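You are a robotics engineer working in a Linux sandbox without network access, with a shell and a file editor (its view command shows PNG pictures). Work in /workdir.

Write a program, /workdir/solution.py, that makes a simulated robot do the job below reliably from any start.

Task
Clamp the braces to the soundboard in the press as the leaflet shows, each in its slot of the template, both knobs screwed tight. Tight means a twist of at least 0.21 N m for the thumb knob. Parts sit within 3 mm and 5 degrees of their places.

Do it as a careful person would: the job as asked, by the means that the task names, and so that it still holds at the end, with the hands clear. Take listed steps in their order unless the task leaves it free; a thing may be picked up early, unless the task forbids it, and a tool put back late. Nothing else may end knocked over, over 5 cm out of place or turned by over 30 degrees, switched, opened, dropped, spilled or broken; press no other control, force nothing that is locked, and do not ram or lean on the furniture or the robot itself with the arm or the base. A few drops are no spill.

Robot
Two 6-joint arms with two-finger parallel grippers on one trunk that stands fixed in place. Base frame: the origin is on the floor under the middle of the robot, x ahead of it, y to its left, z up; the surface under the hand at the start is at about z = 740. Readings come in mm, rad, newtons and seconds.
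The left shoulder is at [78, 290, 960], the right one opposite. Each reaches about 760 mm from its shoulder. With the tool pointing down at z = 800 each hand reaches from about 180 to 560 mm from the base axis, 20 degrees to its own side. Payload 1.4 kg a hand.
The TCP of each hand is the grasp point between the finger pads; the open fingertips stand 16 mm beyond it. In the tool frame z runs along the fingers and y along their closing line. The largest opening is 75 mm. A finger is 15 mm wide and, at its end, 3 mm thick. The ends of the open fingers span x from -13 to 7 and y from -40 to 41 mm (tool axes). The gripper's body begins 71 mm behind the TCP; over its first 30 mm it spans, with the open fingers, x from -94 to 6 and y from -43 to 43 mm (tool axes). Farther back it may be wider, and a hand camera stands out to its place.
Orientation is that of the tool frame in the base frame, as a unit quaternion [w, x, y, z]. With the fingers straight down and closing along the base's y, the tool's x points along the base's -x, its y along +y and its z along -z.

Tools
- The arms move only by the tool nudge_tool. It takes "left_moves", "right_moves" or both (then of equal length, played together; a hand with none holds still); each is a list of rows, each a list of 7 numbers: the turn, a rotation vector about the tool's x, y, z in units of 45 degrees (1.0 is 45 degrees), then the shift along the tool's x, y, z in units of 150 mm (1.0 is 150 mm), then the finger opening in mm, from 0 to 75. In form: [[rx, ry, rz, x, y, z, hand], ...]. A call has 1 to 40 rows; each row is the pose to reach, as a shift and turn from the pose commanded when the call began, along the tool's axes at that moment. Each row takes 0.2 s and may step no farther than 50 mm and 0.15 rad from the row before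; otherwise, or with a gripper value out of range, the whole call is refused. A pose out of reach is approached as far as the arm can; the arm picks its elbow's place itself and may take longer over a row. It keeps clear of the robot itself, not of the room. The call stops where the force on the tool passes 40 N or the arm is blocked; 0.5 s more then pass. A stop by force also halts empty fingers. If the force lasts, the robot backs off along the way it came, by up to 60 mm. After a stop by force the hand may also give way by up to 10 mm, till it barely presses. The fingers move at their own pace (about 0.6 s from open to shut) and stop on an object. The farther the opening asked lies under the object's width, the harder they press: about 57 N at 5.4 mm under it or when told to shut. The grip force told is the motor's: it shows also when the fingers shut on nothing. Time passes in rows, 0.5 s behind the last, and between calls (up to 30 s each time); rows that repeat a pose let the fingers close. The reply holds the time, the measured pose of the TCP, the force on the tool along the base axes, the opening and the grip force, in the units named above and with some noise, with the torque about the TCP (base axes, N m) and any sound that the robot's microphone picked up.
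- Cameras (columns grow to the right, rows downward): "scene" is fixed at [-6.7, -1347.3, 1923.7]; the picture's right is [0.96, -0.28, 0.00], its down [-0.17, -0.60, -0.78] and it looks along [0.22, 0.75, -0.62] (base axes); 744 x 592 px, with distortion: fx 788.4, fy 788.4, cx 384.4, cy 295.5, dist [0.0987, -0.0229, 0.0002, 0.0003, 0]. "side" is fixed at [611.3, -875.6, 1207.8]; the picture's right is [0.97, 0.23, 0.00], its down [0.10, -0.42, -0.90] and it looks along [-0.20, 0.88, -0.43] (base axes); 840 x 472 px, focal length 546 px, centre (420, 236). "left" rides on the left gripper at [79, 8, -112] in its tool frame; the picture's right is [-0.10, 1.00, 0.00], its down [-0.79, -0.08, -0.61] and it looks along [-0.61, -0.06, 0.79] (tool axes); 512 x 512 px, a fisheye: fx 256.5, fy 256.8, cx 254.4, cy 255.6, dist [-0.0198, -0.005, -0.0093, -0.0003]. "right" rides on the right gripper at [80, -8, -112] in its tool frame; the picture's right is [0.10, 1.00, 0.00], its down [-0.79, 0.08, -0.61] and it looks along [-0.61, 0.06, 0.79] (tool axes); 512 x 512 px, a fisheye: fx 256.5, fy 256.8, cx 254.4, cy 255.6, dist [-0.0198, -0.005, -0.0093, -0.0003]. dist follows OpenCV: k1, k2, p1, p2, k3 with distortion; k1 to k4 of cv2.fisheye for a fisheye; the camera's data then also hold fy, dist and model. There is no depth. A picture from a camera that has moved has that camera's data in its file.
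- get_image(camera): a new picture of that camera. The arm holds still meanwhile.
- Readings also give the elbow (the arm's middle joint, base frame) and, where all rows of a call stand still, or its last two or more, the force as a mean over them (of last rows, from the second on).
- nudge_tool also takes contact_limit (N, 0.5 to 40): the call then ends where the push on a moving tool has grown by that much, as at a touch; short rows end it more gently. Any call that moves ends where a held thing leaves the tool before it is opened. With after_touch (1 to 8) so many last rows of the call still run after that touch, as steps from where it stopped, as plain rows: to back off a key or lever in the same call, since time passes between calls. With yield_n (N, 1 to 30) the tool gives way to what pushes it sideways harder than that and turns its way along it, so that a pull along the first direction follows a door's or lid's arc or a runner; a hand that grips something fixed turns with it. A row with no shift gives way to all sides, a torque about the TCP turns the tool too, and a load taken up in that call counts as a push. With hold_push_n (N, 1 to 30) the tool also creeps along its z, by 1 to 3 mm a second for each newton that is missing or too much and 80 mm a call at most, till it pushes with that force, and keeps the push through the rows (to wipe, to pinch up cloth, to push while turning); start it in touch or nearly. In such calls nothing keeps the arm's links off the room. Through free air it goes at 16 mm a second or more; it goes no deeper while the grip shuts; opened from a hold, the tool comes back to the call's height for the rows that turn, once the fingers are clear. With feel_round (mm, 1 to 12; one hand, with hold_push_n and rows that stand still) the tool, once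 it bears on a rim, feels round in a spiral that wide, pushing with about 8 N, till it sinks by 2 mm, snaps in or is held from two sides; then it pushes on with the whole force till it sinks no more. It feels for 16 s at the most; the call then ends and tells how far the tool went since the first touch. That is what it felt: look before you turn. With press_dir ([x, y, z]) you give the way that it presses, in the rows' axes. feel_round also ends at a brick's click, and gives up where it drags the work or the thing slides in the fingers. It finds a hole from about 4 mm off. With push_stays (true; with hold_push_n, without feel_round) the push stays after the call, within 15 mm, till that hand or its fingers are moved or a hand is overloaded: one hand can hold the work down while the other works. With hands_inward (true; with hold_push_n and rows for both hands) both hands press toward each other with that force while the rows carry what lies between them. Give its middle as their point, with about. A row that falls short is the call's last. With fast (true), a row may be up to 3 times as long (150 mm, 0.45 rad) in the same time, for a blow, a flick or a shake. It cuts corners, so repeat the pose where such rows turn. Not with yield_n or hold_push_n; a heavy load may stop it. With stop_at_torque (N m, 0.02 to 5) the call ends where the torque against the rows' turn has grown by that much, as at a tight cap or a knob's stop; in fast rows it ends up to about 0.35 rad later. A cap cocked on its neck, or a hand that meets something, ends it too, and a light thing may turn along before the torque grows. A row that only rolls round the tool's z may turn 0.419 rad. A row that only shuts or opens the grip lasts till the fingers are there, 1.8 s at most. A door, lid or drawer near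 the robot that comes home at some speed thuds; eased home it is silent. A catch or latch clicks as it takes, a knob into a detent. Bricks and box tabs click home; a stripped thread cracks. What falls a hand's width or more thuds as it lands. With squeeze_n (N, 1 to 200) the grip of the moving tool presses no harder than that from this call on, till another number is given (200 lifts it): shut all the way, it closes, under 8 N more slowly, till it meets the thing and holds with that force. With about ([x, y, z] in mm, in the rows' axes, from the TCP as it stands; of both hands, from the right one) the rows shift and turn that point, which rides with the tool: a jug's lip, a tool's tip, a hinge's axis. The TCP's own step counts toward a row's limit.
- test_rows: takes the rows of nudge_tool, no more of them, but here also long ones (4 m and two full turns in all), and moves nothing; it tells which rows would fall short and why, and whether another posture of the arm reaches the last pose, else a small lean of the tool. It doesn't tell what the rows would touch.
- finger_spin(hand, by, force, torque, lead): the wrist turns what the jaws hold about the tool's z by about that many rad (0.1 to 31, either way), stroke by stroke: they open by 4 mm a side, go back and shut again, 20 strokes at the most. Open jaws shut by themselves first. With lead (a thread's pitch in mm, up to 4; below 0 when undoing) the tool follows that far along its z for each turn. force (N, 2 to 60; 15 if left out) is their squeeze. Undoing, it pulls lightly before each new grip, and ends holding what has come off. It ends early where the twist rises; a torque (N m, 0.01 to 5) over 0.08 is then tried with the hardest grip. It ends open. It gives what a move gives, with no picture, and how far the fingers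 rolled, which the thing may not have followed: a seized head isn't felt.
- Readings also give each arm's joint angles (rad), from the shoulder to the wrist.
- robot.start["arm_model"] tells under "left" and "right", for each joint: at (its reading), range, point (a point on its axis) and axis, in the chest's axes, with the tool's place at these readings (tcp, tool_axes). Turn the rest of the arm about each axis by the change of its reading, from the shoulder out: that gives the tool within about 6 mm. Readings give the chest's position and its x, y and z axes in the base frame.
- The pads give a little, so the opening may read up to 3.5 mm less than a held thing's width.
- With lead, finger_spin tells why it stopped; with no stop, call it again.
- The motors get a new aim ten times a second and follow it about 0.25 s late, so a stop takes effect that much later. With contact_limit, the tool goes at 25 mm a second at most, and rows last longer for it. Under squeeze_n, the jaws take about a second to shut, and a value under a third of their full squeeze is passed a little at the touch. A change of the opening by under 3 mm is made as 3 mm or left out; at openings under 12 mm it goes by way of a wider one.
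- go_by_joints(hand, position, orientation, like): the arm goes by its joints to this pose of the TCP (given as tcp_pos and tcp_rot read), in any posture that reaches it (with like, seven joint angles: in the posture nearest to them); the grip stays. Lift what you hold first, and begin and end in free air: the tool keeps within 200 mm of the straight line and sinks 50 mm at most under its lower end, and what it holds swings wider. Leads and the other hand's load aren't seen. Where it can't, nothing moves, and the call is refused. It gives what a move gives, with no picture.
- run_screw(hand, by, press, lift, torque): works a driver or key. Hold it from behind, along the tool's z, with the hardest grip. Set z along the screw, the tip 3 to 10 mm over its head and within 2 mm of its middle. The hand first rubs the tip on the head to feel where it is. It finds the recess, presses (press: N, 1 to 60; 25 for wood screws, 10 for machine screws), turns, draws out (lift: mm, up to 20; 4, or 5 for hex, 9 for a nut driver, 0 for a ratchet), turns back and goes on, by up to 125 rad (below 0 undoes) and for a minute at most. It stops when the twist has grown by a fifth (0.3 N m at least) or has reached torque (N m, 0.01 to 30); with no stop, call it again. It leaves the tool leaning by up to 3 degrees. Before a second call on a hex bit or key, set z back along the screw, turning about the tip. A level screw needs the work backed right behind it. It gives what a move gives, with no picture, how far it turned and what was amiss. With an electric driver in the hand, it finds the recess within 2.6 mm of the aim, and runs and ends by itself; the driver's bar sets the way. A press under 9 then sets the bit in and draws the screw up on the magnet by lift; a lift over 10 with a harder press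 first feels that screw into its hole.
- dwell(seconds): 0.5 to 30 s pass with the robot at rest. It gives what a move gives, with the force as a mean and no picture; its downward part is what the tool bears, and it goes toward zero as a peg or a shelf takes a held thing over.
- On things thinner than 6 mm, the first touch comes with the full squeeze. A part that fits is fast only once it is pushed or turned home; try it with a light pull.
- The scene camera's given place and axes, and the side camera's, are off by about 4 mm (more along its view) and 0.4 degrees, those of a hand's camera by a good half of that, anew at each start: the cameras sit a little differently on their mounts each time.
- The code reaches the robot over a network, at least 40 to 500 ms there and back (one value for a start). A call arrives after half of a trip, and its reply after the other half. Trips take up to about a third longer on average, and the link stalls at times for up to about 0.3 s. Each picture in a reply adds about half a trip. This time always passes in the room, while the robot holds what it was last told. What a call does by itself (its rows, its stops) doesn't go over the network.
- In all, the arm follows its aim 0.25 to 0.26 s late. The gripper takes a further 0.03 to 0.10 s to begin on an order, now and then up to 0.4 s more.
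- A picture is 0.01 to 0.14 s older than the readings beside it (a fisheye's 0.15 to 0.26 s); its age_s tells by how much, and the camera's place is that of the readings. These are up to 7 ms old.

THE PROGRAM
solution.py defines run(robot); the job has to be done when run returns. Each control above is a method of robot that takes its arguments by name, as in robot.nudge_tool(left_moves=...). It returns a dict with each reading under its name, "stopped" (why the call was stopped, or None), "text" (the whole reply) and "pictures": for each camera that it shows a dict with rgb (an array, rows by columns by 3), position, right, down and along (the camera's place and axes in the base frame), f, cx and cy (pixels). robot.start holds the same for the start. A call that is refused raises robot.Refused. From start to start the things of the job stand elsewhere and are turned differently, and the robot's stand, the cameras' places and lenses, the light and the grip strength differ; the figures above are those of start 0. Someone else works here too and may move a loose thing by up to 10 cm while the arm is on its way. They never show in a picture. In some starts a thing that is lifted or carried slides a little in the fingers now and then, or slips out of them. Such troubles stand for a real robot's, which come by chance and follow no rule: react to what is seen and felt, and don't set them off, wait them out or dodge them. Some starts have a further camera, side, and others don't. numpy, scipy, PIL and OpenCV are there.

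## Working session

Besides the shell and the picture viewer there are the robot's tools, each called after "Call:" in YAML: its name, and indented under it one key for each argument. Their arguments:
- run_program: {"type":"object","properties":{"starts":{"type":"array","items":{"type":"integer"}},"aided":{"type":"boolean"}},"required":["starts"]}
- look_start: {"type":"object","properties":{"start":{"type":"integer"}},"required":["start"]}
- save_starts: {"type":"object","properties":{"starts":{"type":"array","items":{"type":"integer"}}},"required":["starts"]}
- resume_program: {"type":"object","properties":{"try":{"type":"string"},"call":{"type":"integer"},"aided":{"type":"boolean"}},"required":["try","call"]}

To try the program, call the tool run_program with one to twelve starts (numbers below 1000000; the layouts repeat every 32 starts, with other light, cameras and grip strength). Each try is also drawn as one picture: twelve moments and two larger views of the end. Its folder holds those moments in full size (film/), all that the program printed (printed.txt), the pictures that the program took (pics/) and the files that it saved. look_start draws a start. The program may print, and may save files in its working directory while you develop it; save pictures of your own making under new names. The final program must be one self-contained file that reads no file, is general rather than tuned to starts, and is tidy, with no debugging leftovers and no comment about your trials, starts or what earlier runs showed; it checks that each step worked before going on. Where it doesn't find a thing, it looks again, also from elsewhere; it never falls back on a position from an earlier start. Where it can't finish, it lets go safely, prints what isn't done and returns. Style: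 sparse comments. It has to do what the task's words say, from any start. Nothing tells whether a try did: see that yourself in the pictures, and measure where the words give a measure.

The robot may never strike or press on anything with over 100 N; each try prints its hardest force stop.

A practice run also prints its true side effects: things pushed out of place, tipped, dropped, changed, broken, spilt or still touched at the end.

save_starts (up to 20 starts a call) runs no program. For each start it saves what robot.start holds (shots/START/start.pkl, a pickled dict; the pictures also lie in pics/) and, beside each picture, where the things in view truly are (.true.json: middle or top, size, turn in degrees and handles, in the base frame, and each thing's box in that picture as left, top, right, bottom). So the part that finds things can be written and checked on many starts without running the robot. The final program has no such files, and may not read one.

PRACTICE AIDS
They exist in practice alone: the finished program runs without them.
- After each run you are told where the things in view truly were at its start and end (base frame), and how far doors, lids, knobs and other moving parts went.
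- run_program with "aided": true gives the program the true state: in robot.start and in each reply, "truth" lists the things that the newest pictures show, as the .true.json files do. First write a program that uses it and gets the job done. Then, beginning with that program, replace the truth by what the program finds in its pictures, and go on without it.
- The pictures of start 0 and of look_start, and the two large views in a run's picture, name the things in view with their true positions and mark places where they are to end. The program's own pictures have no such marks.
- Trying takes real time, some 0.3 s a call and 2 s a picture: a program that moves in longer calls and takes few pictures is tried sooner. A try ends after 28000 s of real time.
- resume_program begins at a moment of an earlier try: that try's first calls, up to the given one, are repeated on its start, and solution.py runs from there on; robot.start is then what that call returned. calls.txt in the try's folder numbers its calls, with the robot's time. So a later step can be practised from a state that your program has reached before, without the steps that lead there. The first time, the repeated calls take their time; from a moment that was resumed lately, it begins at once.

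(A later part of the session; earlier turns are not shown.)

```bash
cd /workdir && cat src/c_shapes.py src/d_arm.py src/e_find.py
```

```text
# The gripper

MOUNT = {'left': twist([-0.4965, -0.5479, 1.6022, 79.5, 7.6, -112.1]), 'right': twist([-0.5336, -0.4842, 1.4160, 79.7, -7.8, -112.2])}
FINGER = np.array([[16, -3, 2.6], [6, -12, 4.5], [-12, -29, 8], [-36, -52, 18], [-45, -92, 22], [-71, -92, 25]])  # z, back edge, thickness


def box_points(low, high, step):
    axes = [np.linspace(a, b, max(2, round((b - a) / step) + 1)) for a, b in zip(low, high)]
    P = np.stack(np.meshgrid(*axes), -1).reshape(-1, 3)
    return P[(np.isclose(P, low) | np.isclose(P, high)).any(1)]


def finger_lumps(width):
    lumps = []
    for side in (1, -1):
        for a, b in zip(FINGER, FINGER[1:]):
            levels = np.linspace(a, b, 4)
            lumps.append(np.array([(x, side * (width / 2 + y), z) for z, back, thick in levels
                                   for x in np.linspace(back, 7, 4) for y in (0, thick)]))
    return lumps


BODY = [box_points((-94, -44, -101), (7, 44, -66), 15), box_points((-75, -30, -190), (-13, 30, -101), 30)]
CAMERA = box_points((66, -22, -138), (98, 22, -107), 15)


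def finger_edges(width):
    edges = []
    for side in (1, -1):
        def at(x, y, z):
            return x, side * (width / 2 + y), z
        for a, b, n, out in ((at(6.7, 3.5, 11.5), at(6.7, 7.1, -9), 10, (0, side, 0)), (at(6.7, 11.7, -21.5), at(6.7, 23, -48.5), 10, (0, side, 0)),
                             (at(6.7, .6, 15.2), at(6.7, 1.4, 15.2), 3, UP), (at(-18, 0, -1), at(-38, 1.55, -21.6), 8, (0, -side, 0))):
            edges.append(stroke(a, b, n, (.6, 0, -.8), out, (-.3, -.6, -.1)))
    return sum(edges[1:], edges[0])


def pointing(heading, tilt=0.0, lean=0.0):
    """Tool axes: fingers down with the camera behind, tipped ahead by tilt and to the left by lean."""
    return rz(heading) @ ry(-tilt) @ rx(lean) @ DOWN


# The things

def eared(a, b, r, tip, half, ear_r):
    """Outline of a plate with round corners and an ear at each end."""
    arc = circle(1, n=24)[:7]
    quarter = np.vstack([[tip - ear_r, half - ear_r] + ear_r * arc, [a, half], [a - r, b - r] + r * arc])
    upper = np.vstack([quarter, quarter[::-1] * [-1, 1]])
    return np.vstack([upper, -upper])


def guitar():
    radii = np.array([118.1, 118.8, 119.3, 118.7, 113.9, 102.7, 84.8, 67.5, 59.6, 55.9, 55.0, 56.1, 59.6, 66.2, 75.1, 86.4, 97.7,
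                      107.5, 115.4, 120.7, 122.7, 122.2, 120.5, 119.2, 118.6])
    radii = np.r_[radii, radii[-2::-1]]
    spline = CubicSpline(np.linspace(0, 240, len(radii)), radii, bc_type='periodic')
    return spline(np.arange(240))[:, None] * circle(1, n=240)


def tabbed(body, tip, half):
    upper = body[body[:, 1] > half + 1.5]
    upper = np.vstack([[tip, half], [upper[0, 0], half], upper, [upper[-1, 0], half], [-tip, half]])
    return np.vstack([upper, upper[::-1] * [1, -1]])


def slices(outline, z0, z1, step=12.0):
    """A plate cut into convex lumps."""
    p = np.vstack([resample(outline, 2.0)[0], outline])
    cuts = np.linspace(p[:, 0].min(), p[:, 0].max(), 2 + int(np.ptp(p[:, 0]) / step))
    strips = [p[(p[:, 0] >= a - 1) & (p[:, 0] <= b + 1)] for a, b in zip(cuts, cuts[1:])]
    return [np.vstack([lifted(s, z0), lifted(s, z1)]) for s in strips]


class Shape:
    """Edges to fit, lumps that hide what is behind, and boxes (x, y, half length, half width, top) to keep clear of."""

    def __init__(self, name, edges, lumps, boxes, outline, top, holes=(), weight=.1, squeeze=30):
        self.name, self.edges, self.lumps, self.boxes = name, edges, lumps, np.array(boxes, float)
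        self.outline, self.top, self.holes, self.weight, self.squeeze = outline, top, holes, weight, squeeze


STUD, STUD_TOP, SHANK_TOP = 131.0, 45.0, 23.7
WOOD, PALE = (1, -1, 0), (.7, -.3, 0)
SOUND_HOLE = circle(23, 46)
HOLES = np.array([(STUD, 0, 0), (-STUD, 0, 0)])
STUD_HOLES = [circle(4.4, STUD), circle(4.4, -STUD)]
SLOTS = {'cross brace': [flat(88, 0, 0, 90 * DEG), flat(10, 0, 0, 90 * DEG)],
         'fan brace': [flat(-45, 0), flat(-45, -34, 0, 7 * DEG), flat(-45, 34, 0, -7 * DEG)],
         'tail block': [flat(-100, 0, 0, 90 * DEG)]}
SIZES = {'cross brace': (88, 9, 16), 'fan brace': (68, 7, 16), 'tail block': (40, 16, 16)}


def press_shape():
    outline = rect(328, 184)
    edges = ring(rect(327.8, 183.4), -1.25, WOOD, Edges.OUTLINE, 4) + ring(rect(327, 182.7), -21.5, WOOD, Edges.OUTLINE, 4, -1.0)
    edges += ring(circle(23.2, 46), 0, (-.4, -.2, 0)) + ring(guitar(), 0, (.4, .3, 0), Edges.LINE)
    boxes = [(0, 0, 164, 92, 0)] + [(s * x, 0, a, b, top) for s in (1, -1) for x, a, b, top in ((STUD, 4, 4, STUD_TOP), (154, 7, 21, 18))]
    return Shape('press', edges, slices(outline, -21, 0, 40), boxes, outline, 0, [SOUND_HOLE])


def board_shape():
    outline = tabbed(guitar(), 144, 14.1)
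    edges = prism(outline, 0, 2, PALE) + ring(circle(22.9, 46.2)[::-1], 2, (.4, .2, 0), step=2.5)
    for hole in STUD_HOLES:
        edges += ring(hole[::-1], 2, (.5, 0, 0), step=1.5)
    return Shape('soundboard', edges, slices(outline, 0, 2), [(0, 0, 120, 85, 2), (0, 0, 144, 14, 2)], outline, 2, [SOUND_HOLE], .5, 25)


def template_shape():
    outline, bright = eared(112, 60, 12.3, 144, 15, 5), (1, -.7, -.2)
    holes = [SOUND_HOLE] + [rect(SIZES[name][0] + 1.4, SIZES[name][1] + 1.4, *S[:2, 3], yaw_of(S)) for name in SLOTS for S in SLOTS[name]]
    edges = ring(outline, 7, bright)
    for hole in holes + STUD_HOLES:
        edges += ring(hole[::-1], 7, bright, step=2.5)
    return Shape('template', edges, slices(outline, 0, 7), [(0, 0, 112, 60, 7), (0, 0, 144, 15, 7)], outline, 7, holes, 1.8, 40)


def caul_shape():
    outline, haze = eared(117, 50, 12.6, 160, 17, 5), (.8, -.5, .6)
    edges = ring(outline, 8.4, haze) + block(168, 20, 8, 33, (1, -.5, -.5), 3)
    for hole in STUD_HOLES:
        edges += ring(hole[::-1], 8.4, haze, step=1.5)
    boxes = [(0, 0, 117, 50, 8), (0, 0, 160, 17, 8), (0, 0, 84, 10, 34)]
    return Shape('caul', edges, slices(rect(168, 20), 8, 34, 30), boxes, rect(168, 20), 30, weight=2.9, squeeze=55)


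def block_shape(name, a, b, h):
    outline = rect(a, b)
    return Shape(name, block(a, b, 0, h, (1, -.55, -.1), 1.5), [np.vstack([lifted(outline, 0), lifted(outline, h)])], [(0, 0, a / 2, b / 2, h)], outline, h)


def knob_shape():
    outline = circle(15.7, n=12)
    edges = prism(circle(15.2), 8, 17, (.4, -1, .3), 1.5) + ring(circle(4.3)[::-1], 17, (.3, .3, .3), step=1.0)
    return Shape('knob', edges, [np.vstack([lifted(outline, 0), lifted(outline, 17)])], [(0, 0, 14, 14, 17)], outline, 17)


def rest_shape():
    outline = rect(164, 80, -15)
    return Shape('rest', None, slices(outline, 0, 24, 60), [(59, 0, 8, 40, 24), (-89, 0, 8, 40, 24), (-15, 0, 70, 15, 10)], outline, 24)


PRESS, BOARD, TEMPLATE, CAUL, KNOB, REST = press_shape(), board_shape(), template_shape(), caul_shape(), knob_shape(), rest_shape()
UPRIGHT = {name: block_shape(name, a, b, h) for name, (a, b, h) in SIZES.items()}
LYING = {name: block_shape(name, a, h, b) for name, (a, b, h) in SIZES.items() if b < h}


# The arms

class Model:
    """Where a hand truly is: the read chain with a displaced base, joint offsets, sag, gains and a camera mount."""
    DOUBT = np.r_[np.array([1, 1, 2]) * DEG, 8, 8, 8, np.array([2.5] * 5 + [1, 1, 4, 4] + [.2] * 6 + [.2] * 3) * DEG, .7, .7, .7]
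    PLAY = np.array([.13, .04, .04, .06, .13, .13]) * DEG

    def __init__(self, hand):
        self.hand, self.mount = hand, MOUNT[hand]
        self.par, self.cov = np.zeros(len(self.DOUBT)), np.diag(self.DOUBT ** 2)

    def load(self, q):
        """Gravity's torque on each joint, roughly."""
        T, p, axes = chain(self.hand, q)
        centres = np.array([(p[1] + p[2]) / 2, (p[2] + p[3]) / 2, p[3], p[4] + 40 * T[:3, 2]])
        masses = np.array([[1.2, 1, .4, 1], [0, 1, .4, 1], [0, 0, 0, 1], [0, 0, 0, 1]]) / 1000
        arms = centres[None] - p[1:5, None]
        return np.r_[0, ((axes[1:5, 1:2] * arms[..., 0] - axes[1:5, 0:1] * arms[..., 1]) * masses).sum(1), 0]

    def terms(self, q):
        return np.c_[np.eye(6)[:, 1:], np.diag(self.load(q))[:, 1:5], np.diag(q - [0, .8, 1.3, .7, 1.57, 0])]

    def base(self):
        return shift(*SHOULDER[self.hand]) @ twist(self.par[:6]) @ shift(*-SHOULDER[self.hand])

    def chain(self, q):
        T, p, axes = chain(self.hand, q + self.terms(q) @ self.par[6:-6])
        base = self.base()
        return base @ T, screws(apply(base, p), axes @ base[:3, :3].T)

    def tool(self, q):
        return self.chain(q)[0]

    def eye(self):
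        return self.mount @ twist(self.par[-6:])

    def camera(self, q):
        """The camera's pose, its derivatives by the parameters, and its scatter from play, as twists in the room."""
        T, S = self.chain(q)
        T = T @ self.eye()
        J = np.c_[adjoint(shift(*SHOULDER[self.hand])), S @ self.terms(q), adjoint(T)]
        return T, J, (S * self.PLAY ** 2) @ S.T + carried(spread(.04, .2), T)

    def solve(self, T):
        """The joint readings at which the tool is at T, or as near as the arm gets."""
        q = np.clip(joints(self.hand, T)[0], Q_MIN, Q_MAX)
        for _ in range(3):
            q = np.clip(joints(self.hand, T @ inv(self.tool(q)) @ chain(self.hand, q)[0])[0], Q_MIN, Q_MAX)
        return q


def calibrate(models, views, press):
    """Fits both arms' models and the press's place to views (hand, joints, fit, z); those with a z only tell level and height."""
    n = len(Model.DOUBT)
    prior = np.diag(np.r_[Model.DOUBT, Model.DOUBT, .3, 100, 100] ** -2.0)
    for _ in range(3):
        H, g = prior.copy(), -prior @ np.r_[models['left'].par, models['right'].par, 0, 0, 0]
        for hand, q, fit, z in views:
            T, J, scatter = models[hand].camera(q)
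            seen = T @ fit.C
            X = press if z is None else flat(*seen[:2, 3], z, yaw_of(seen))
            A = adjoint(inv(X))
            cov = A @ scatter @ A.T + np.linalg.inv(fit.info + np.linalg.inv(spread(20, 200)))
            if z is not None:
                cov += spread(np.array([.15, .15, 60]), [500, 500, .6])
            D = np.zeros((6, 2 * n + 3))
            D[:, (0 if hand == 'left' else n):][:, :n] = A @ J
            D[2:5, -3:] = -np.eye(3) * (z is None)
            r, W = untwist(inv(X) @ seen), np.linalg.inv(cov)
            predicted = cov + A @ J @ models[hand].cov @ J.T @ A.T
            W /= max(1, r @ np.linalg.solve(predicted, r) / 20)
            H += D.T @ W @ D
            g -= D.T @ W @ r
        cov = np.linalg.inv(H)
        x = cov @ g
        for hand, at in (('left', 0), ('right', n)):
            models[hand].par += x[at:at + n]
        press = press @ flat(x[-2], x[-1], 0, x[-3])
    cov = np.linalg.inv(H[:-3, :-3])
    models['left'].cov, models['right'].cov = cov[:n, :n], cov[n:, n:]
    return press


class Slipped(Trouble):
    """The fingers no longer hold what they held."""


class Arm:
    """Moves one arm by its joints and leads each of them past its friction."""
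    SCATTER = np.array([.1, .16, .26, .2, .13, .13]) * DEG
    FRICTION, LOAD_FRICTION, SAG = np.array([[.49, .47, .69, .57, .76, .64], [0, .97, 0, 3.9, 5, 0], [0, .22, .22, .9, 5.5, 0]]) * DEG
    GIVE = np.array([0, .56, .85, 4.5, 4.6, 4.5]) * DEG / 1000
    SUBSETS = [np.array(s, bool) for s in itertools.product((0, 1), repeat=6)]

    def __init__(self, robot, hand):
        self.robot, self.hand, self.model = robot, hand, Model(hand)
        self.drag, self.bias = np.zeros(6), np.zeros(6)
        self.opening, self.held, self.fingers = 75.0, None, []
        self.note(robot.start)
        self.aim = self.q.copy()

    def note(self, reply):
        q = np.array(reply[self.hand + '_joint angles'], float)[[0, 1, 3, 4, 5, 6]]
        T, points, axes = chain(self.hand, q)
        J = np.cross(axes, T[:3, 3] - points).T
        miss = reply[self.hand + '_tcp_pos'] - T[:3, 3]
        self.q = q + np.linalg.solve(J.T @ J + np.eye(6) * 300 ** 2, J.T @ miss)
        self.width = float(reply[self.hand + '_width'])

    def tool(self):
        return self.model.tool(self.q)

    def anchor(self):
        """Sets the commanded pose to the present one; only in free air."""
        q = np.clip(self.q, Q_MIN, Q_MAX)
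        T = chain(self.hand, q)[0]
        x, y, z, w = Rotation.from_matrix(T[:3, :3]).as_quat().tolist()
        self.note(self.robot.go_by_joints(hand=self.hand, position=T[:3, 3].tolist(), orientation=[w, x, y, z], like=np.insert(q, 2, 0).tolist()))
        self.aim = q

    def send(self, aims, pace=1.0, **options):
        """Plays joint aims, with rows in between where a step would be too long."""
        path, last = [], self.aim
        for aim in np.clip(aims, Q_MIN, Q_MAX):
            poses = [chain(self.hand, q)[0] for q in np.linspace(last, aim, 5)]
            steps = np.array([untwist(inv(a) @ b) for a, b in zip(poses, poses[1:])])
            n = 4 * max(np.linalg.norm(steps[:, :3], axis=1).max() / .135, np.linalg.norm(steps[:, 3:], axis=1).max() / 44) / pace
            path += list(np.linspace(last, aim, int(n) + 2)[1:])
            last = aim
        while path:
            back, rows = inv(chain(self.hand, self.aim)[0]), []
            for q in path[:40]:
                x = untwist(back @ chain(self.hand, q)[0])
                if np.linalg.norm(x[:3]) > 2.9:
                    break
                rows.append([*(x[:3] / (45 * DEG)).tolist(), *(x[3:] / 150).tolist(), float(self.opening)])
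            reply = self.robot.nudge_tool(**{self.hand + '_moves': rows}, **options)
            self.note(reply)
            self.aim, path = path[len(rows) - 1], path[len(rows):]
            if reply['stopped'] or 'out of reach' in reply['text']:
                self.aim = self.q.copy()
                raise Trouble(f"the {self.hand} arm was stopped: {reply['stopped'] or 'out of reach'}")

    def led(self, q, way=0):
        """The aim that drags the joints to q while they move the given way, or rests them there."""
        load = self.model.load(q)
        aim = q + way * (self.FRICTION + self.LOAD_FRICTION * np.abs(load) + self.drag) - self.SAG * load + self.bias
        if self.held:
            T, points, axes = chain(self.hand, q)
            aim += self.GIVE * self.held.shape.weight * np.cross(axes, (T @ self.held.X)[:3, 3] - points)[:, 2]
        return aim

    def leading(self, path):
        """Aims for joint waypoints, with the friction taken up beforehand."""
        aims, last = [], self.q
        for q in path:
            way = np.sign(q - last) * (np.abs(q - last) > .02 * DEG)
            aims += [self.led(last + (q - last) * .02, way), self.led(q, way)]
            last = q
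        return aims, way

    def follow(self, path, pace=1.0, learn=True):
        start, (aims, way) = self.q, self.leading(path)
        self.send(aims + [aims[-1], self.led(path[-1])], pace)
        if learn:
            stuck = np.abs(self.q - start) < .3 * np.abs(path[-1] - start)
            miss = np.clip(path[-1] - self.q + .15 * DEG * way * stuck, -.5 * DEG, .5 * DEG)
            self.drag = np.clip(self.drag + .12 * miss * way, -.25 * DEG, .6 * DEG)
            self.bias = np.clip(self.bias + .18 * miss * np.abs(way), -DEG, DEG)

    def relax(self):
        """Stops pushing on whatever is in the way."""
        self.send([self.led(self.q)] * 2)

    def line(self, T, step=25.0):
        start = self.tool()
        turn, move = rvec(T[:3, :3] @ start[:3, :3].T), T[:3, 3] - start[:3, 3]
        n = 1 + int(max(np.linalg.norm(move) / step, np.linalg.norm(turn) / .2))
        return [self.model.solve(pose(rot(turn * k / n) @ start[:3, :3], start[:3, 3] + move * k / n)) for k in range(1, n + 1)]

    def dipped(self, q, depth):
        """The joint angles that put the tool lower by the shoulder alone."""
        T, S = self.model.chain(q)
        return q - np.eye(6)[1] * depth / (adjoint(shift(*-T[:3, 3])) @ S)[5, 1]

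    def motion(self, points):
        """Where points of the tool's frame are, how they move with the joints, and how the tool turns."""
        T, S = self.model.chain(self.q)
        P = apply(T, points)
        return P, np.stack([S[3:] + np.cross(S[:3].T, p).T for p in P]), S[:3]

    def mend(self, measure, within, tries):
        """Creeps, by the joints that do it best, till the error is small; measure gives it with its derivative."""
        for k in range(tries):
            error, J = measure()
            if np.linalg.norm(error) < within * (1 + .6 * k / tries):
                break
            options = []
            for use in self.SUBSETS[1:]:
                step = np.zeros(6)
                step[use] = np.linalg.solve(J[:, use].T @ J[:, use] + np.eye(use.sum()) * 60, J[:, use].T @ error)
                step = np.clip(self.q + step, Q_MIN, Q_MAX) - self.q
                options.append((np.sum((error - J @ step) ** 2) + .6 * np.sum((J[:, use] * self.SCATTER[use]) ** 2), step))
            self.follow([self.q + min(options, key=lambda o: o[0])[1]], .3)

    def settle(self, goal, within=1.0, weights=(.4, .4, .5, 1, 1, .8), tries=4):
        """Brings the fingertips to their place; the weights are per degree and per mm."""
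        tip, W = np.array([[0, 0, 12.0]]), np.asarray(weights) / [DEG, DEG, DEG, 1, 1, 1]

        def measure():
            P, J, turn = self.motion(tip)
            return W * np.r_[rvec(goal[:3, :3] @ self.tool()[:3, :3].T), (apply(goal, tip) - P)[0]], W[:, None] * np.vstack([turn, J[0]])

        self.mend(measure, within, tries)

    def grip(self, opening, **options):
        self.opening = float(np.clip(opening, 0, 75))
        self.send([self.led(self.q)] * 2, **options)

    def look(self):
        """A picture from this hand's camera, with the gripper masked."""
        pic = Picture(self.robot.get_image(camera=self.hand)['pictures'][self.hand])
        pic.q, pic.hand = self.q.copy(), self.hand
        if self.width > 70 and len(self.fingers) < 7:
            self.learn_mount(pic)
        self.place_camera(pic)
        return pic.without(pic.shadow(finger_lumps(self.width) + BODY, inv(self.model.mount), 2))

    def place_camera(self, pic):
        pic.T, J, scatter = self.model.camera(pic.q)
        pic.cov = J @ self.model.cov @ J.T + scatter

    def learn_mount(self, pic):
        mount = MOUNT[self.hand]
        fit = Fit(pic, finger_edges(self.width), inv(mount), carried(spread(.2, 1.7), mount))
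        if fit.share > .7:
            self.fingers.append(untwist(mount @ fit.C))
            self.model.mount = inv(twist(np.median(self.fingers, 0))) @ mount


# Finding things

def table_green(pic):
    img = pic.img[pic.free > 0]
    green = img[(img[:, 1] > 1.12 * img[:, 0]) & (img[:, 1] > 1.05 * img[:, 2])]
    return np.median(green, 0) if len(green) > 300 else np.array([55.0, 85.0, 60.0])


def ramp(value, middle, half):
    return np.clip((value - middle) / half, -1, 1)


def orange(img, green):
    return ramp((img[..., 0] - img[..., 1]) / (img[..., 0] + img[..., 1] + 30), .24, .06)


def wooden(img, green):
    return np.minimum(ramp((img[..., 0] - img[..., 1]) / green[1], .12, .12), -orange(img, green))


def stencil(shape, yaw, cell):
    """Weights that like the shape's colour within its outline and dislike it around and in its holes."""
    half = int((np.linalg.norm(shape.outline, axis=1).max() + 16) / cell)

    def filled(polys):
        mask = np.zeros((2 * half + 1,) * 2, np.uint8)
        cv2.fillPoly(mask, [np.round((p @ rz(yaw)[:2, :2].T / cell + half) * 8).astype(np.int32) for p in polys], 1, shift=3)
        return mask

    body, holes = filled([shape.outline]), filled(shape.holes)
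    around = cv2.dilate(body, np.ones((7, 7), np.uint8)) - body
    return sum(k * m.astype(np.float32) / max(1, m.sum()) for k, m in ((.5, body - holes), (-.35, around), (-.15, holes)))


def guesses(pic, shape, z, cue, count=4, cell=4.0):
    """The most likely level poses of a large thing that stands at height z."""
    xs, ys = np.arange(100, 900, cell), np.arange(-760, 760, cell)
    img, seen = pic.ortho(shift(z=z + shape.top), xs, ys)
    votes = (cue(img, table_green(pic)) * seen).astype(np.float32)
    found = []
    for yaw in np.arange(0, 360, 6) * DEG:
        _, score, _, (i, j) = cv2.minMaxLoc(cv2.filter2D(votes, -1, stencil(shape, yaw, cell), borderType=cv2.BORDER_CONSTANT))
        found.append((score, flat(xs[i], ys[j], z, yaw)))
    best = []
    for score, X in sorted(found, key=lambda f: -f[0]):
        if score > .3 and all(apart(X, B) > 25 or abs(yaw_of(inv(B) @ X)) > 20 * DEG for B in best):
            best.append(X)
    return best[:count]


def fit_at(pic, edges, X, doubt):
    """Fits edges near the pose X in the room; the fit's X is the pose as this arm's model sees it."""
    fit = Fit(pic, edges, inv(pic.T) @ X, doubt + carried(pic.cov, inv(X)))
    fit.X = pic.T @ fit.C
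    return fit


def on_table(move, turn, height=.3):
    return spread(np.array([.1, .1, turn]), np.array([move, move, height]))


def levelled(X, z):
    return flat(X[0, 3], X[1, 3], z, yaw_of(X))


def search(pic, shape, z, cue):
    fits = [fit_at(pic, shape.edges, X, on_table(5, 3)) for X in guesses(pic, shape, z, cue)]
    fits = [f for f in fits if f.share > .55 and f.good > .25 * len(shape.edges.P) / 2]
    return max(fits, key=lambda f: f.good * f.share, default=None)


def tint(colour):
    return (colour[..., 1] - (colour[..., 0] + colour[..., 2]) / 2) / (colour[..., 1] + 8)


def patches(pic, masks, z):
    """Level poses, lengths and widths of the small patches in these masks, taken to lie at height z."""
    found = []
    for mask in masks:
        count, labels, stats, _ = cv2.connectedComponentsWithStats(mask.astype(np.uint8) & pic.free, connectivity=4)
        for k in np.flatnonzero((stats[:, 4] > 40) & (stats[:, 4] < 15000)):
            P = pic.on_plane(np.argwhere(labels == k)[:, ::-1], z)
            (x, y), (a, b), angle = cv2.minAreaRect(P[:, :2].astype(np.float32))
            X = flat(x, y, z, (angle + 90 * (b > a)) * DEG)
            near = np.linalg.norm(pic.T[:3, 3] - X[:3, 3]) < 480 and x > 170
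            if near and 20 < max(a, b) < 115 and min(a, b) < 55 and all(apart(X, f[0]) > 2.5 for f in found):
                found.append((X, max(a, b), min(a, b)))
    return found


def colours(pic, X, points):
    uv = pic.project(apply(X, points))[None]
    return pic.sample(uv)[pic.sample(uv, pic.free, cv2.INTER_NEAREST) > 0]


def on_mat(pic, X, shape):
    a, b = np.ptp(shape.outline, axis=0)
    around = colours(pic, X, lifted(resample(rect(a + 14, b + 14), 3)[0], 2))
    return len(around) and np.mean(tint(around) > .45 * tint(table_green(pic))) > .3


def judged(pic, shape, fit):
    """Gives a fit its merit: how well the edges bear it out, the worst side of its top counting most."""
    fit.shape, fit.merit = shape, 0.0
    if fit.good >= 20:
        E = shape.edges[fit.seen]
        firm = fit.hits * np.minimum(fit.strength / (.25 * table_green(pic)[1]), 1)
        top = E.P[:, 2] > shape.top - .1
        sides = [firm[(top | (E.kind == Edges.OUTLINE)) & ((E.N2 + E.N1) @ way > .6)] for way in ([1, 0, 0], [-1, 0, 0], [0, 1, 0], [0, -1, 0])]
        fit.merit = .5 * firm.mean() + .5 * min(np.sort(s)[len(s) // 2:].mean() if len(s) > 1 else .3 for s in sides)
    return fit


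def best_apart(fits, least):
    kept = []
    for fit in sorted(fits, key=lambda f: -f.merit):
        if fit.merit > least and all(apart(fit.X, k.X) > 18 for k in kept):
            kept.append(fit)
    return kept


def fit_wood(pic, shape, X):
    """Fits a brace whose top is seen about X, on the mat or in the holder."""
    def placed(z):
        return flat(*pic.on_plane(pic.project(X[:3, 3]), z + shape.top)[0, :2], z, yaw_of(X))

    z, doubt = (TABLE, .4) if on_mat(pic, placed(TABLE), shape) else (TABLE + 4, 1.5)
    return judged(pic, shape, fit_at(pic, shape.edges, placed(z), on_table(2.5, 2.5, doubt)))


def find_wood(pic):
    img = cv2.GaussianBlur(pic.img, (0, 0), .7) / table_green(pic)
    warmth, fits = img[..., 0] - img[..., 1], []
    for X, length, width in patches(pic, [warmth > t for t in (1.0, .75, .55, .4, .25)], TABLE + 14):
        shapes = [s for s in [*UPRIGHT.values(), *LYING.values()] if -12 < length - np.ptp(s.outline[:, 0]) < 24]
        fits += [fit_wood(pic, shape, X) for shape in shapes if width < 45]
    return best_apart(fits, .55)


def find_knobs(pic):
    img, green = cv2.GaussianBlur(pic.img, (0, 0), 1.2), table_green(pic)
    masks = [(tint(img) < t * tint(green)) & (img[..., 0] < 1.3 * green[1]) for t in (.35, .55)]
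    guessed = [levelled(X, TABLE) for X, length, width in patches(pic, masks, TABLE + 14) if length < 60 and width > 18]
    return best_apart([judged(pic, KNOB, fit_at(pic, KNOB.edges, X, on_table(2.5, 1, .4))) for X in guessed], .45)
```

```bash
cd /workdir && cat src/f_bench.py src/g_plan.py
```

```text
# The bench

class Thing:
    def __init__(self, shape, X, trust=1.0):
        self.shape, self.X, self.trust = shape, X, trust

    def boxes(self):
        B = self.shape.boxes
        centres = apply(self.X, np.c_[B[:, :2], B[:, 4]])
        return np.c_[centres[:, :2], np.full(len(B), yaw_of(self.X)), B[:, 2:4], centres[:, 2]]


MAP_X, MAP_Y = np.arange(200, 800, 4.0), np.arange(-700, 700, 4.0)
SMALL = [KNOB, *UPRIGHT.values(), *LYING.values()]
PLINTH = np.array([[0, 0, 0, 180, 400, 890]])


def clearance(points, boxes, floor=TABLE):
    """The least distance of points from the floor and from upright boxes (x, y, yaw, half length, half width, top)."""
    d = points[:, None, :2] - boxes[:, :2]
    c, s = np.cos(boxes[:, 2]), np.sin(boxes[:, 2])
    outside = np.stack([np.abs(d[..., 0] * c + d[..., 1] * s) - boxes[:, 3], np.abs(d[..., 1] * c - d[..., 0] * s) - boxes[:, 4], points[:, 2:] - boxes[:, 5]])
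    gap = np.linalg.norm(np.maximum(outside, 0), axis=0) + np.minimum(outside.max(0), 0)
    return min(gap.min(initial=1e3), points[:, 2].min() - floor)


def hand_points(opening):
    return np.vstack(finger_lumps(opening) + BODY + [CAMERA])


def bearing(hand, point):
    return np.arctan2(point[1] - SHOULDER[hand][1], point[0] - SHOULDER[hand][0])


class Bench:
    """What is known of the table, and how the arms get about and look at it."""

    def __init__(self, robot):
        self.arms = {hand: Arm(robot, hand) for hand in SIDE}
        self.things, self.stack, self.views, self.press, self.busy = [], [], [], None, None
        self.models = [arm.model for arm in self.arms.values()]
        self.mat = np.zeros((len(MAP_Y), len(MAP_X)), bool)

    def boxes(self, but=()):
        return np.vstack([PLINTH] + [t.boxes() for t in self.things if t not in but])

    def arm(self, hand):
        """The arm that is to work now; the other one makes room."""
        if self.busy not in (None, hand):
            self.park(self.arms[self.busy])
        self.busy = hand
        return self.arms[hand]

    def park(self, arm):
        side = SIDE[arm.hand]
        self.travel(arm, arm.model.solve(pose(pointing(side * 45 * DEG), (270, side * 510, 940))))

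    def travel(self, arm, q, pace=1.0):
        """Goes to joint angles by a way that is high enough."""
        points = hand_points(arm.opening)
        if arm.held:
            points = np.vstack([points, apply(arm.held.X, np.vstack(arm.held.shape.lumps)[::3])])
        boxes, floor = self.boxes(), TABLE + (35 if self.press else 80)

        def above(q, lift):
            return arm.model.solve(shift(z=lift) @ arm.model.tool(q)) if lift else q

        def room(q):
            return clearance(apply(arm.model.tool(q), points), boxes, floor)

        ends = [next((above(end, lift) for lift in range(0, 160, 10) if room(above(end, lift)) > 22), end) for end in (arm.q, q)]
        for lift in range(0, 150, 20):
            a, b = above(ends[0], lift), above(ends[1], lift)
            if min(room(between) for between in np.linspace(a, b, 3 + int(np.abs(a - b).max() / .08))) > 18:
                break
        path, last = [], arm.q
        for q in (ends[0], a, b, ends[1], q):
            if np.abs(q - last).max() > 1e-4:
                way = np.sign(q - last) * (np.abs(q - last) > .5 * DEG)
                path.append(arm.led(q, way))
                last = q
        arm.send(path + path[-1:] * 2 + [arm.led(last)], pace)

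    def view(self, arm, point, far=330.0, tilt=0.0, turn=0.0, lean=0.0):
        """Takes a picture of a point from that far off; angles in degrees from the arm's own direction."""
        heading = bearing(arm.hand, point)
        for angle in np.arange(tilt, 50, 5):
            R = pointing(heading, angle * DEG, lean * DEG) @ rz(-turn * DEG)
            T = pose(R, point - R @ (MOUNT[arm.hand][:3, 3] + far * np.array([-.17, 0, .985])))
            q, spare = joints(arm.hand, T)
            if spare > 10 and q[3] < Q_MAX[3] and clearance(apply(T, hand_points(75)), PLINTH) > 25:
                break
        self.travel(arm, arm.model.solve(T))
        return arm.look()

    def learn(self, pic, fit, z=None):
        self.views.append((pic.hand, pic.q, fit, z))
        self.press.X = calibrate({hand: arm.model for hand, arm in self.arms.items()}, self.views, self.press.X)
        self.arms[pic.hand].place_camera(pic)
        fit.X = pic.T @ fit.C

    def find(self, arm, shape, z, cue, places):
        for place in places:
            pic = self.view(arm, np.array([*place, z]), 350, 10)
            fit = search(pic, shape, z, cue)
            if fit:
                return pic, fit
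        raise Trouble(f'the {shape.name} is not to be seen')

    def find_press(self):
        """Finds the press, and calibrates both arms on views of it."""
        for arm in self.arms.values():
            arm.anchor()
            self.park(arm)
        for hand, side in SIDE.items():
            arm = self.arm(hand)
            places = [(x, y * side) for y in (30, 200, -130) for x in (520, 400, 620)]
            pic, fit = self.find(arm, PRESS, TABLE + 24, wooden, ([self.press.X[:2, 3]] if self.press else []) + places)
            if not self.press:
                self.press = Thing(PRESS, levelled(fit.X, TABLE + 24))
                self.things.append(self.press)
            self.learn(pic, fit)
            for far, tilt, turn, lean, y in ((270, 5, -65, 0, 0), (240, 25, -25, 18, -30), (250, 0, 0, 0, 80), (240, 30, 30, -18, 0), (270, 5, 65, 0, 30)):
                pic = self.view(arm, self.press.X[:3, 3] + [0, y * side, 0], far, tilt, turn, lean)
                fit = fit_at(pic, PRESS.edges, self.press.X, on_table(1, .3))
                if fit.share > .7 and fit.good > 150:
                    self.learn(pic, fit)

    def uncovered(self, pic, things, grow=2):
        arm = self.arms[pic.hand]
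        for thing in things:
            C = inv(arm.model.eye()) @ thing.X if thing is arm.held else inv(pic.T) @ thing.X
            pic = pic.without(pic.shadow(thing.shape.lumps, C, grow))
        return pic

    def loose(self, name=None):
        return [t for t in self.things if t.shape in SMALL and t not in self.stack and name in (None, t.shape.name)]

    def scan(self, arm, point, far=290.0, tilt=0.0, turn=0.0):
        """Looks at a place for free mat and for small parts; gives those that it sees."""
        pic = self.view(arm, np.array([*point[:2], TABLE + 8]), far, tilt, turn)
        img, seen = pic.ortho(shift(z=TABLE), MAP_X, MAP_Y)
        self.mat |= seen & (tint(cv2.blur(img, (2, 2))) > .65 * tint(table_green(pic)))
        pic = self.uncovered(pic, [t for t in self.things if t not in self.loose()], 3)
        found = []
        for fit in best_apart(find_wood(pic) + find_knobs(pic), 0):
            thing = Thing(fit.shape, fit.X, fit.merit - np.linalg.norm(fit.C[:3, 3]) / 700)
            rivals = [t for t in self.loose() if apart(t.X, thing.X) < 22]
            if all(t.trust < thing.trust for t in rivals):
                self.things = [t for t in self.things if t not in rivals] + [thing]
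                found.append(thing)
        return found

    def spots(self, thing):
        """Poses on the free mat where a small part could be put down."""
        room = cv2.distanceTransform(self.mat.astype(np.uint8), cv2.DIST_L2, 5) * 4
        half, boxes, spots = np.ptp(thing.shape.outline[:, 0]) / 2, self.boxes([thing]), []
        for x, y in itertools.product(MAP_X[15:110:8], MAP_Y[25:-25:8]):
            for yaw in np.arange(0, 360 if half > 17 else 60, 20) * DEG:
                P = apply(flat(x, y, TABLE + 5, yaw), np.linspace((-half, 0, 0), (half, 0, 0), 5))
                if room[((P[:, 1] - MAP_Y[0]) / 4).astype(int), ((P[:, 0] - MAP_X[0]) / 4).astype(int)].min() > 26 and clearance(P, boxes, 0) > 26:
                    spots.append(flat(x, y, TABLE, yaw))
        return spots


# Grasps

class Grasp:
    """A tool pose G in a thing's frame, with the fingertips over a point and down to the height low."""

    def __init__(self, point, low, heading, tilt, span, slack, cost=0.0):
        R = pointing(heading, tilt * DEG)
        p = np.array([*point, 0.0]) - R @ [2, 0, 14]
        p[2] = low - min((R @ [x, 0, 16])[2] for x in (-3, 7))
        self.G, self.span, self.opening, self.tilt = pose(R, p), span, min(75.0, span + slack), tilt
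        self.low, self.proud = low, max(0.0, .8 - low)
        self.cost = cost + (tilt / (38 if tilt > 0 else 18)) ** 2


def pinches(point, closing, span, low, slack, cost=0.0, tilts=range(-20, 51, 5)):
    return [Grasp(point, low, closing + way * 90 * DEG, tilt, span, slack, cost) for way in (1, -1) for tilt in tilts]


def board_grasps():
    """From the sound hole to the outline, where the two edges are near enough to parallel."""
    centre, grasps = SOUND_HOLE.mean(0), []
    out = resample(guitar(), .5)[0] - centre
    for angle, cost in ((20, .3), (30, .2), (40, 0), (50, .3), (100, .1), (105, .1)):
        far = np.linalg.norm(out[np.abs(np.arctan2(out[:, 1], out[:, 0]) - angle * DEG).argmin()])
        for a in (angle * DEG, -angle * DEG):
            grasps += pinches(centre + rz(a)[:2, 0] * (far + 22.9) / 2, a, far - 22.9, -6.5, 9, cost)
    return grasps


def template_grasps():
    grasps = pinches((76, 0), 0, 14, .8, 7, 1.2)
    for side in (1, -1):
        grasps += pinches((46, side * 41.5), 90 * DEG, 37, .8, 14, .2)
        grasps += [g for x in (-25, -45, -62) for g in pinches((x, side * 32), 90 * DEG, 55.8, -2, 7, .5)]
        grasps += pinches((102.5, side * 25), 0, 19, -2, 7, 1.2)
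    return grasps


def wood_grasps(shape):
    length, width = np.ptp(shape.outline, axis=0)
    low = 8.5 if shape.top > 10 else 1.5
    grasps = [g for x in np.linspace(-1, 1, 5) * (length / 2 - 14) for g in pinches((x, 0), 90 * DEG, width, low, 14, (x / 30) ** 2)]
    grasps += pinches((0, 0), 0, length, low, 14, 1.0 if length > 50 else .2) if length < 70 else []
    for grasp in grasps:
        grasp.cost += (grasp.tilt / 42) ** 4
    return grasps


BOARD.grasps, TEMPLATE.grasps = board_grasps(), template_grasps()
CAUL.grasps = [g for x in (-45, -20, 0, 20, 45) for g in pinches((x, 0), 90 * DEG, 20, 13, 22, (x / 35) ** 2)]
KNOB.grasps = [g for a in range(0, 180, 15) for g in pinches((0, 0), a * DEG, 30, 6, 18)]
for wood in [*UPRIGHT.values(), *LYING.values()]:
    wood.grasps = wood_grasps(wood)


def strain(model, T):
    """How awkward tool poses (any leading axes) are for an arm; infinite where it cannot take them."""
    q, spare = joints(model.hand, inv(model.base()) @ T)
    q = q - model.terms(np.array([0, .9, 1.0, .8, 1.57, 0])) @ model.par[6:-6]
    room = np.delete(np.minimum(q - Q_MIN, Q_MAX - q), 2, -1).min(-1) / DEG
    cost = (38 / (np.maximum(spare, 0) + 10)) ** 2 + (7 / (np.maximum(room, 0) + 2)) ** 2
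    return np.where((spare > 3) & (room > 2) & (q[..., 2] < 2.8), cost, np.inf)


def hand_clear(T, opening, boxes):
    fingers, bulk = apply(T, np.vstack(finger_lumps(opening))), apply(T, np.vstack(BODY + [CAMERA]))
    return clearance(fingers, boxes) > .4 and clearance(bulk, boxes) > 6


class Move:
    """One hand takes a thing by a grasp and puts it down at a pose."""

    def __init__(self, cost, hand, grasp, to):
        self.cost, self.hand, self.grasp, self.to = cost, hand, grasp, to


def efforts(models, grasps, poses, rise):
    """The strain of coming down by rise, by arm, pose of the thing and grasp."""
    T = np.array(poses)[:, None] @ np.array([g.G for g in grasps])
    return np.array([np.maximum(strain(model, T), strain(model, shift(z=rise) @ T)) for model in models])


def best_move(models, grasps, X, targets, boxes, rise=25.0, care=.5):
    """The easiest way to bring a thing from X to one of the targets; None if there is none."""
    costs = care * (efforts(models, grasps, targets, rise) + [g.cost for g in grasps]) + .5 * efforts(models, grasps, [X], 25)
    clear = {}
    for index in np.argsort(costs, axis=None)[:600]:
        m, t, g = np.unravel_index(index, costs.shape)
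        grasp = grasps[g]
        if not np.isfinite(costs[m, t, g]):
            break
        if g not in clear:
            clear[g] = hand_clear(X @ grasp.G, grasp.opening, boxes)
        if clear[g] and hand_clear(shift(z=grasp.proud) @ targets[t] @ grasp.G, min(grasp.opening, grasp.span + 7), boxes):
            return Move(costs[m, t, g], models[m].hand, grasp, targets[t])
    return None


def best_detour(models, grasps, X, spots, targets, boxes, rise):
    """The first of two moves that lead to a target by way of one of the spots, with the cost of both."""
    own, stay = np.array([g.cost for g in grasps]), efforts(models, grasps, spots, 25)
    first = .5 * (own + stay + efforts(models, grasps, [X], 25)).min((0, 2))
    second = (own + .5 * stay + efforts(models, grasps, targets, rise).min(1, keepdims=True)).min((0, 2))
    moves = []
    for s in np.argsort(first + np.minimum(second, 50))[:10]:
        there = best_move(models, grasps, X, [spots[s]], boxes)
        on = there and best_move(models, grasps, spots[s], targets, boxes, rise, 1.0)
        if there:
            there.cost += on.cost if on else 50
            moves.append(there)
    return min(moves, key=lambda m: m.cost, default=None)
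```

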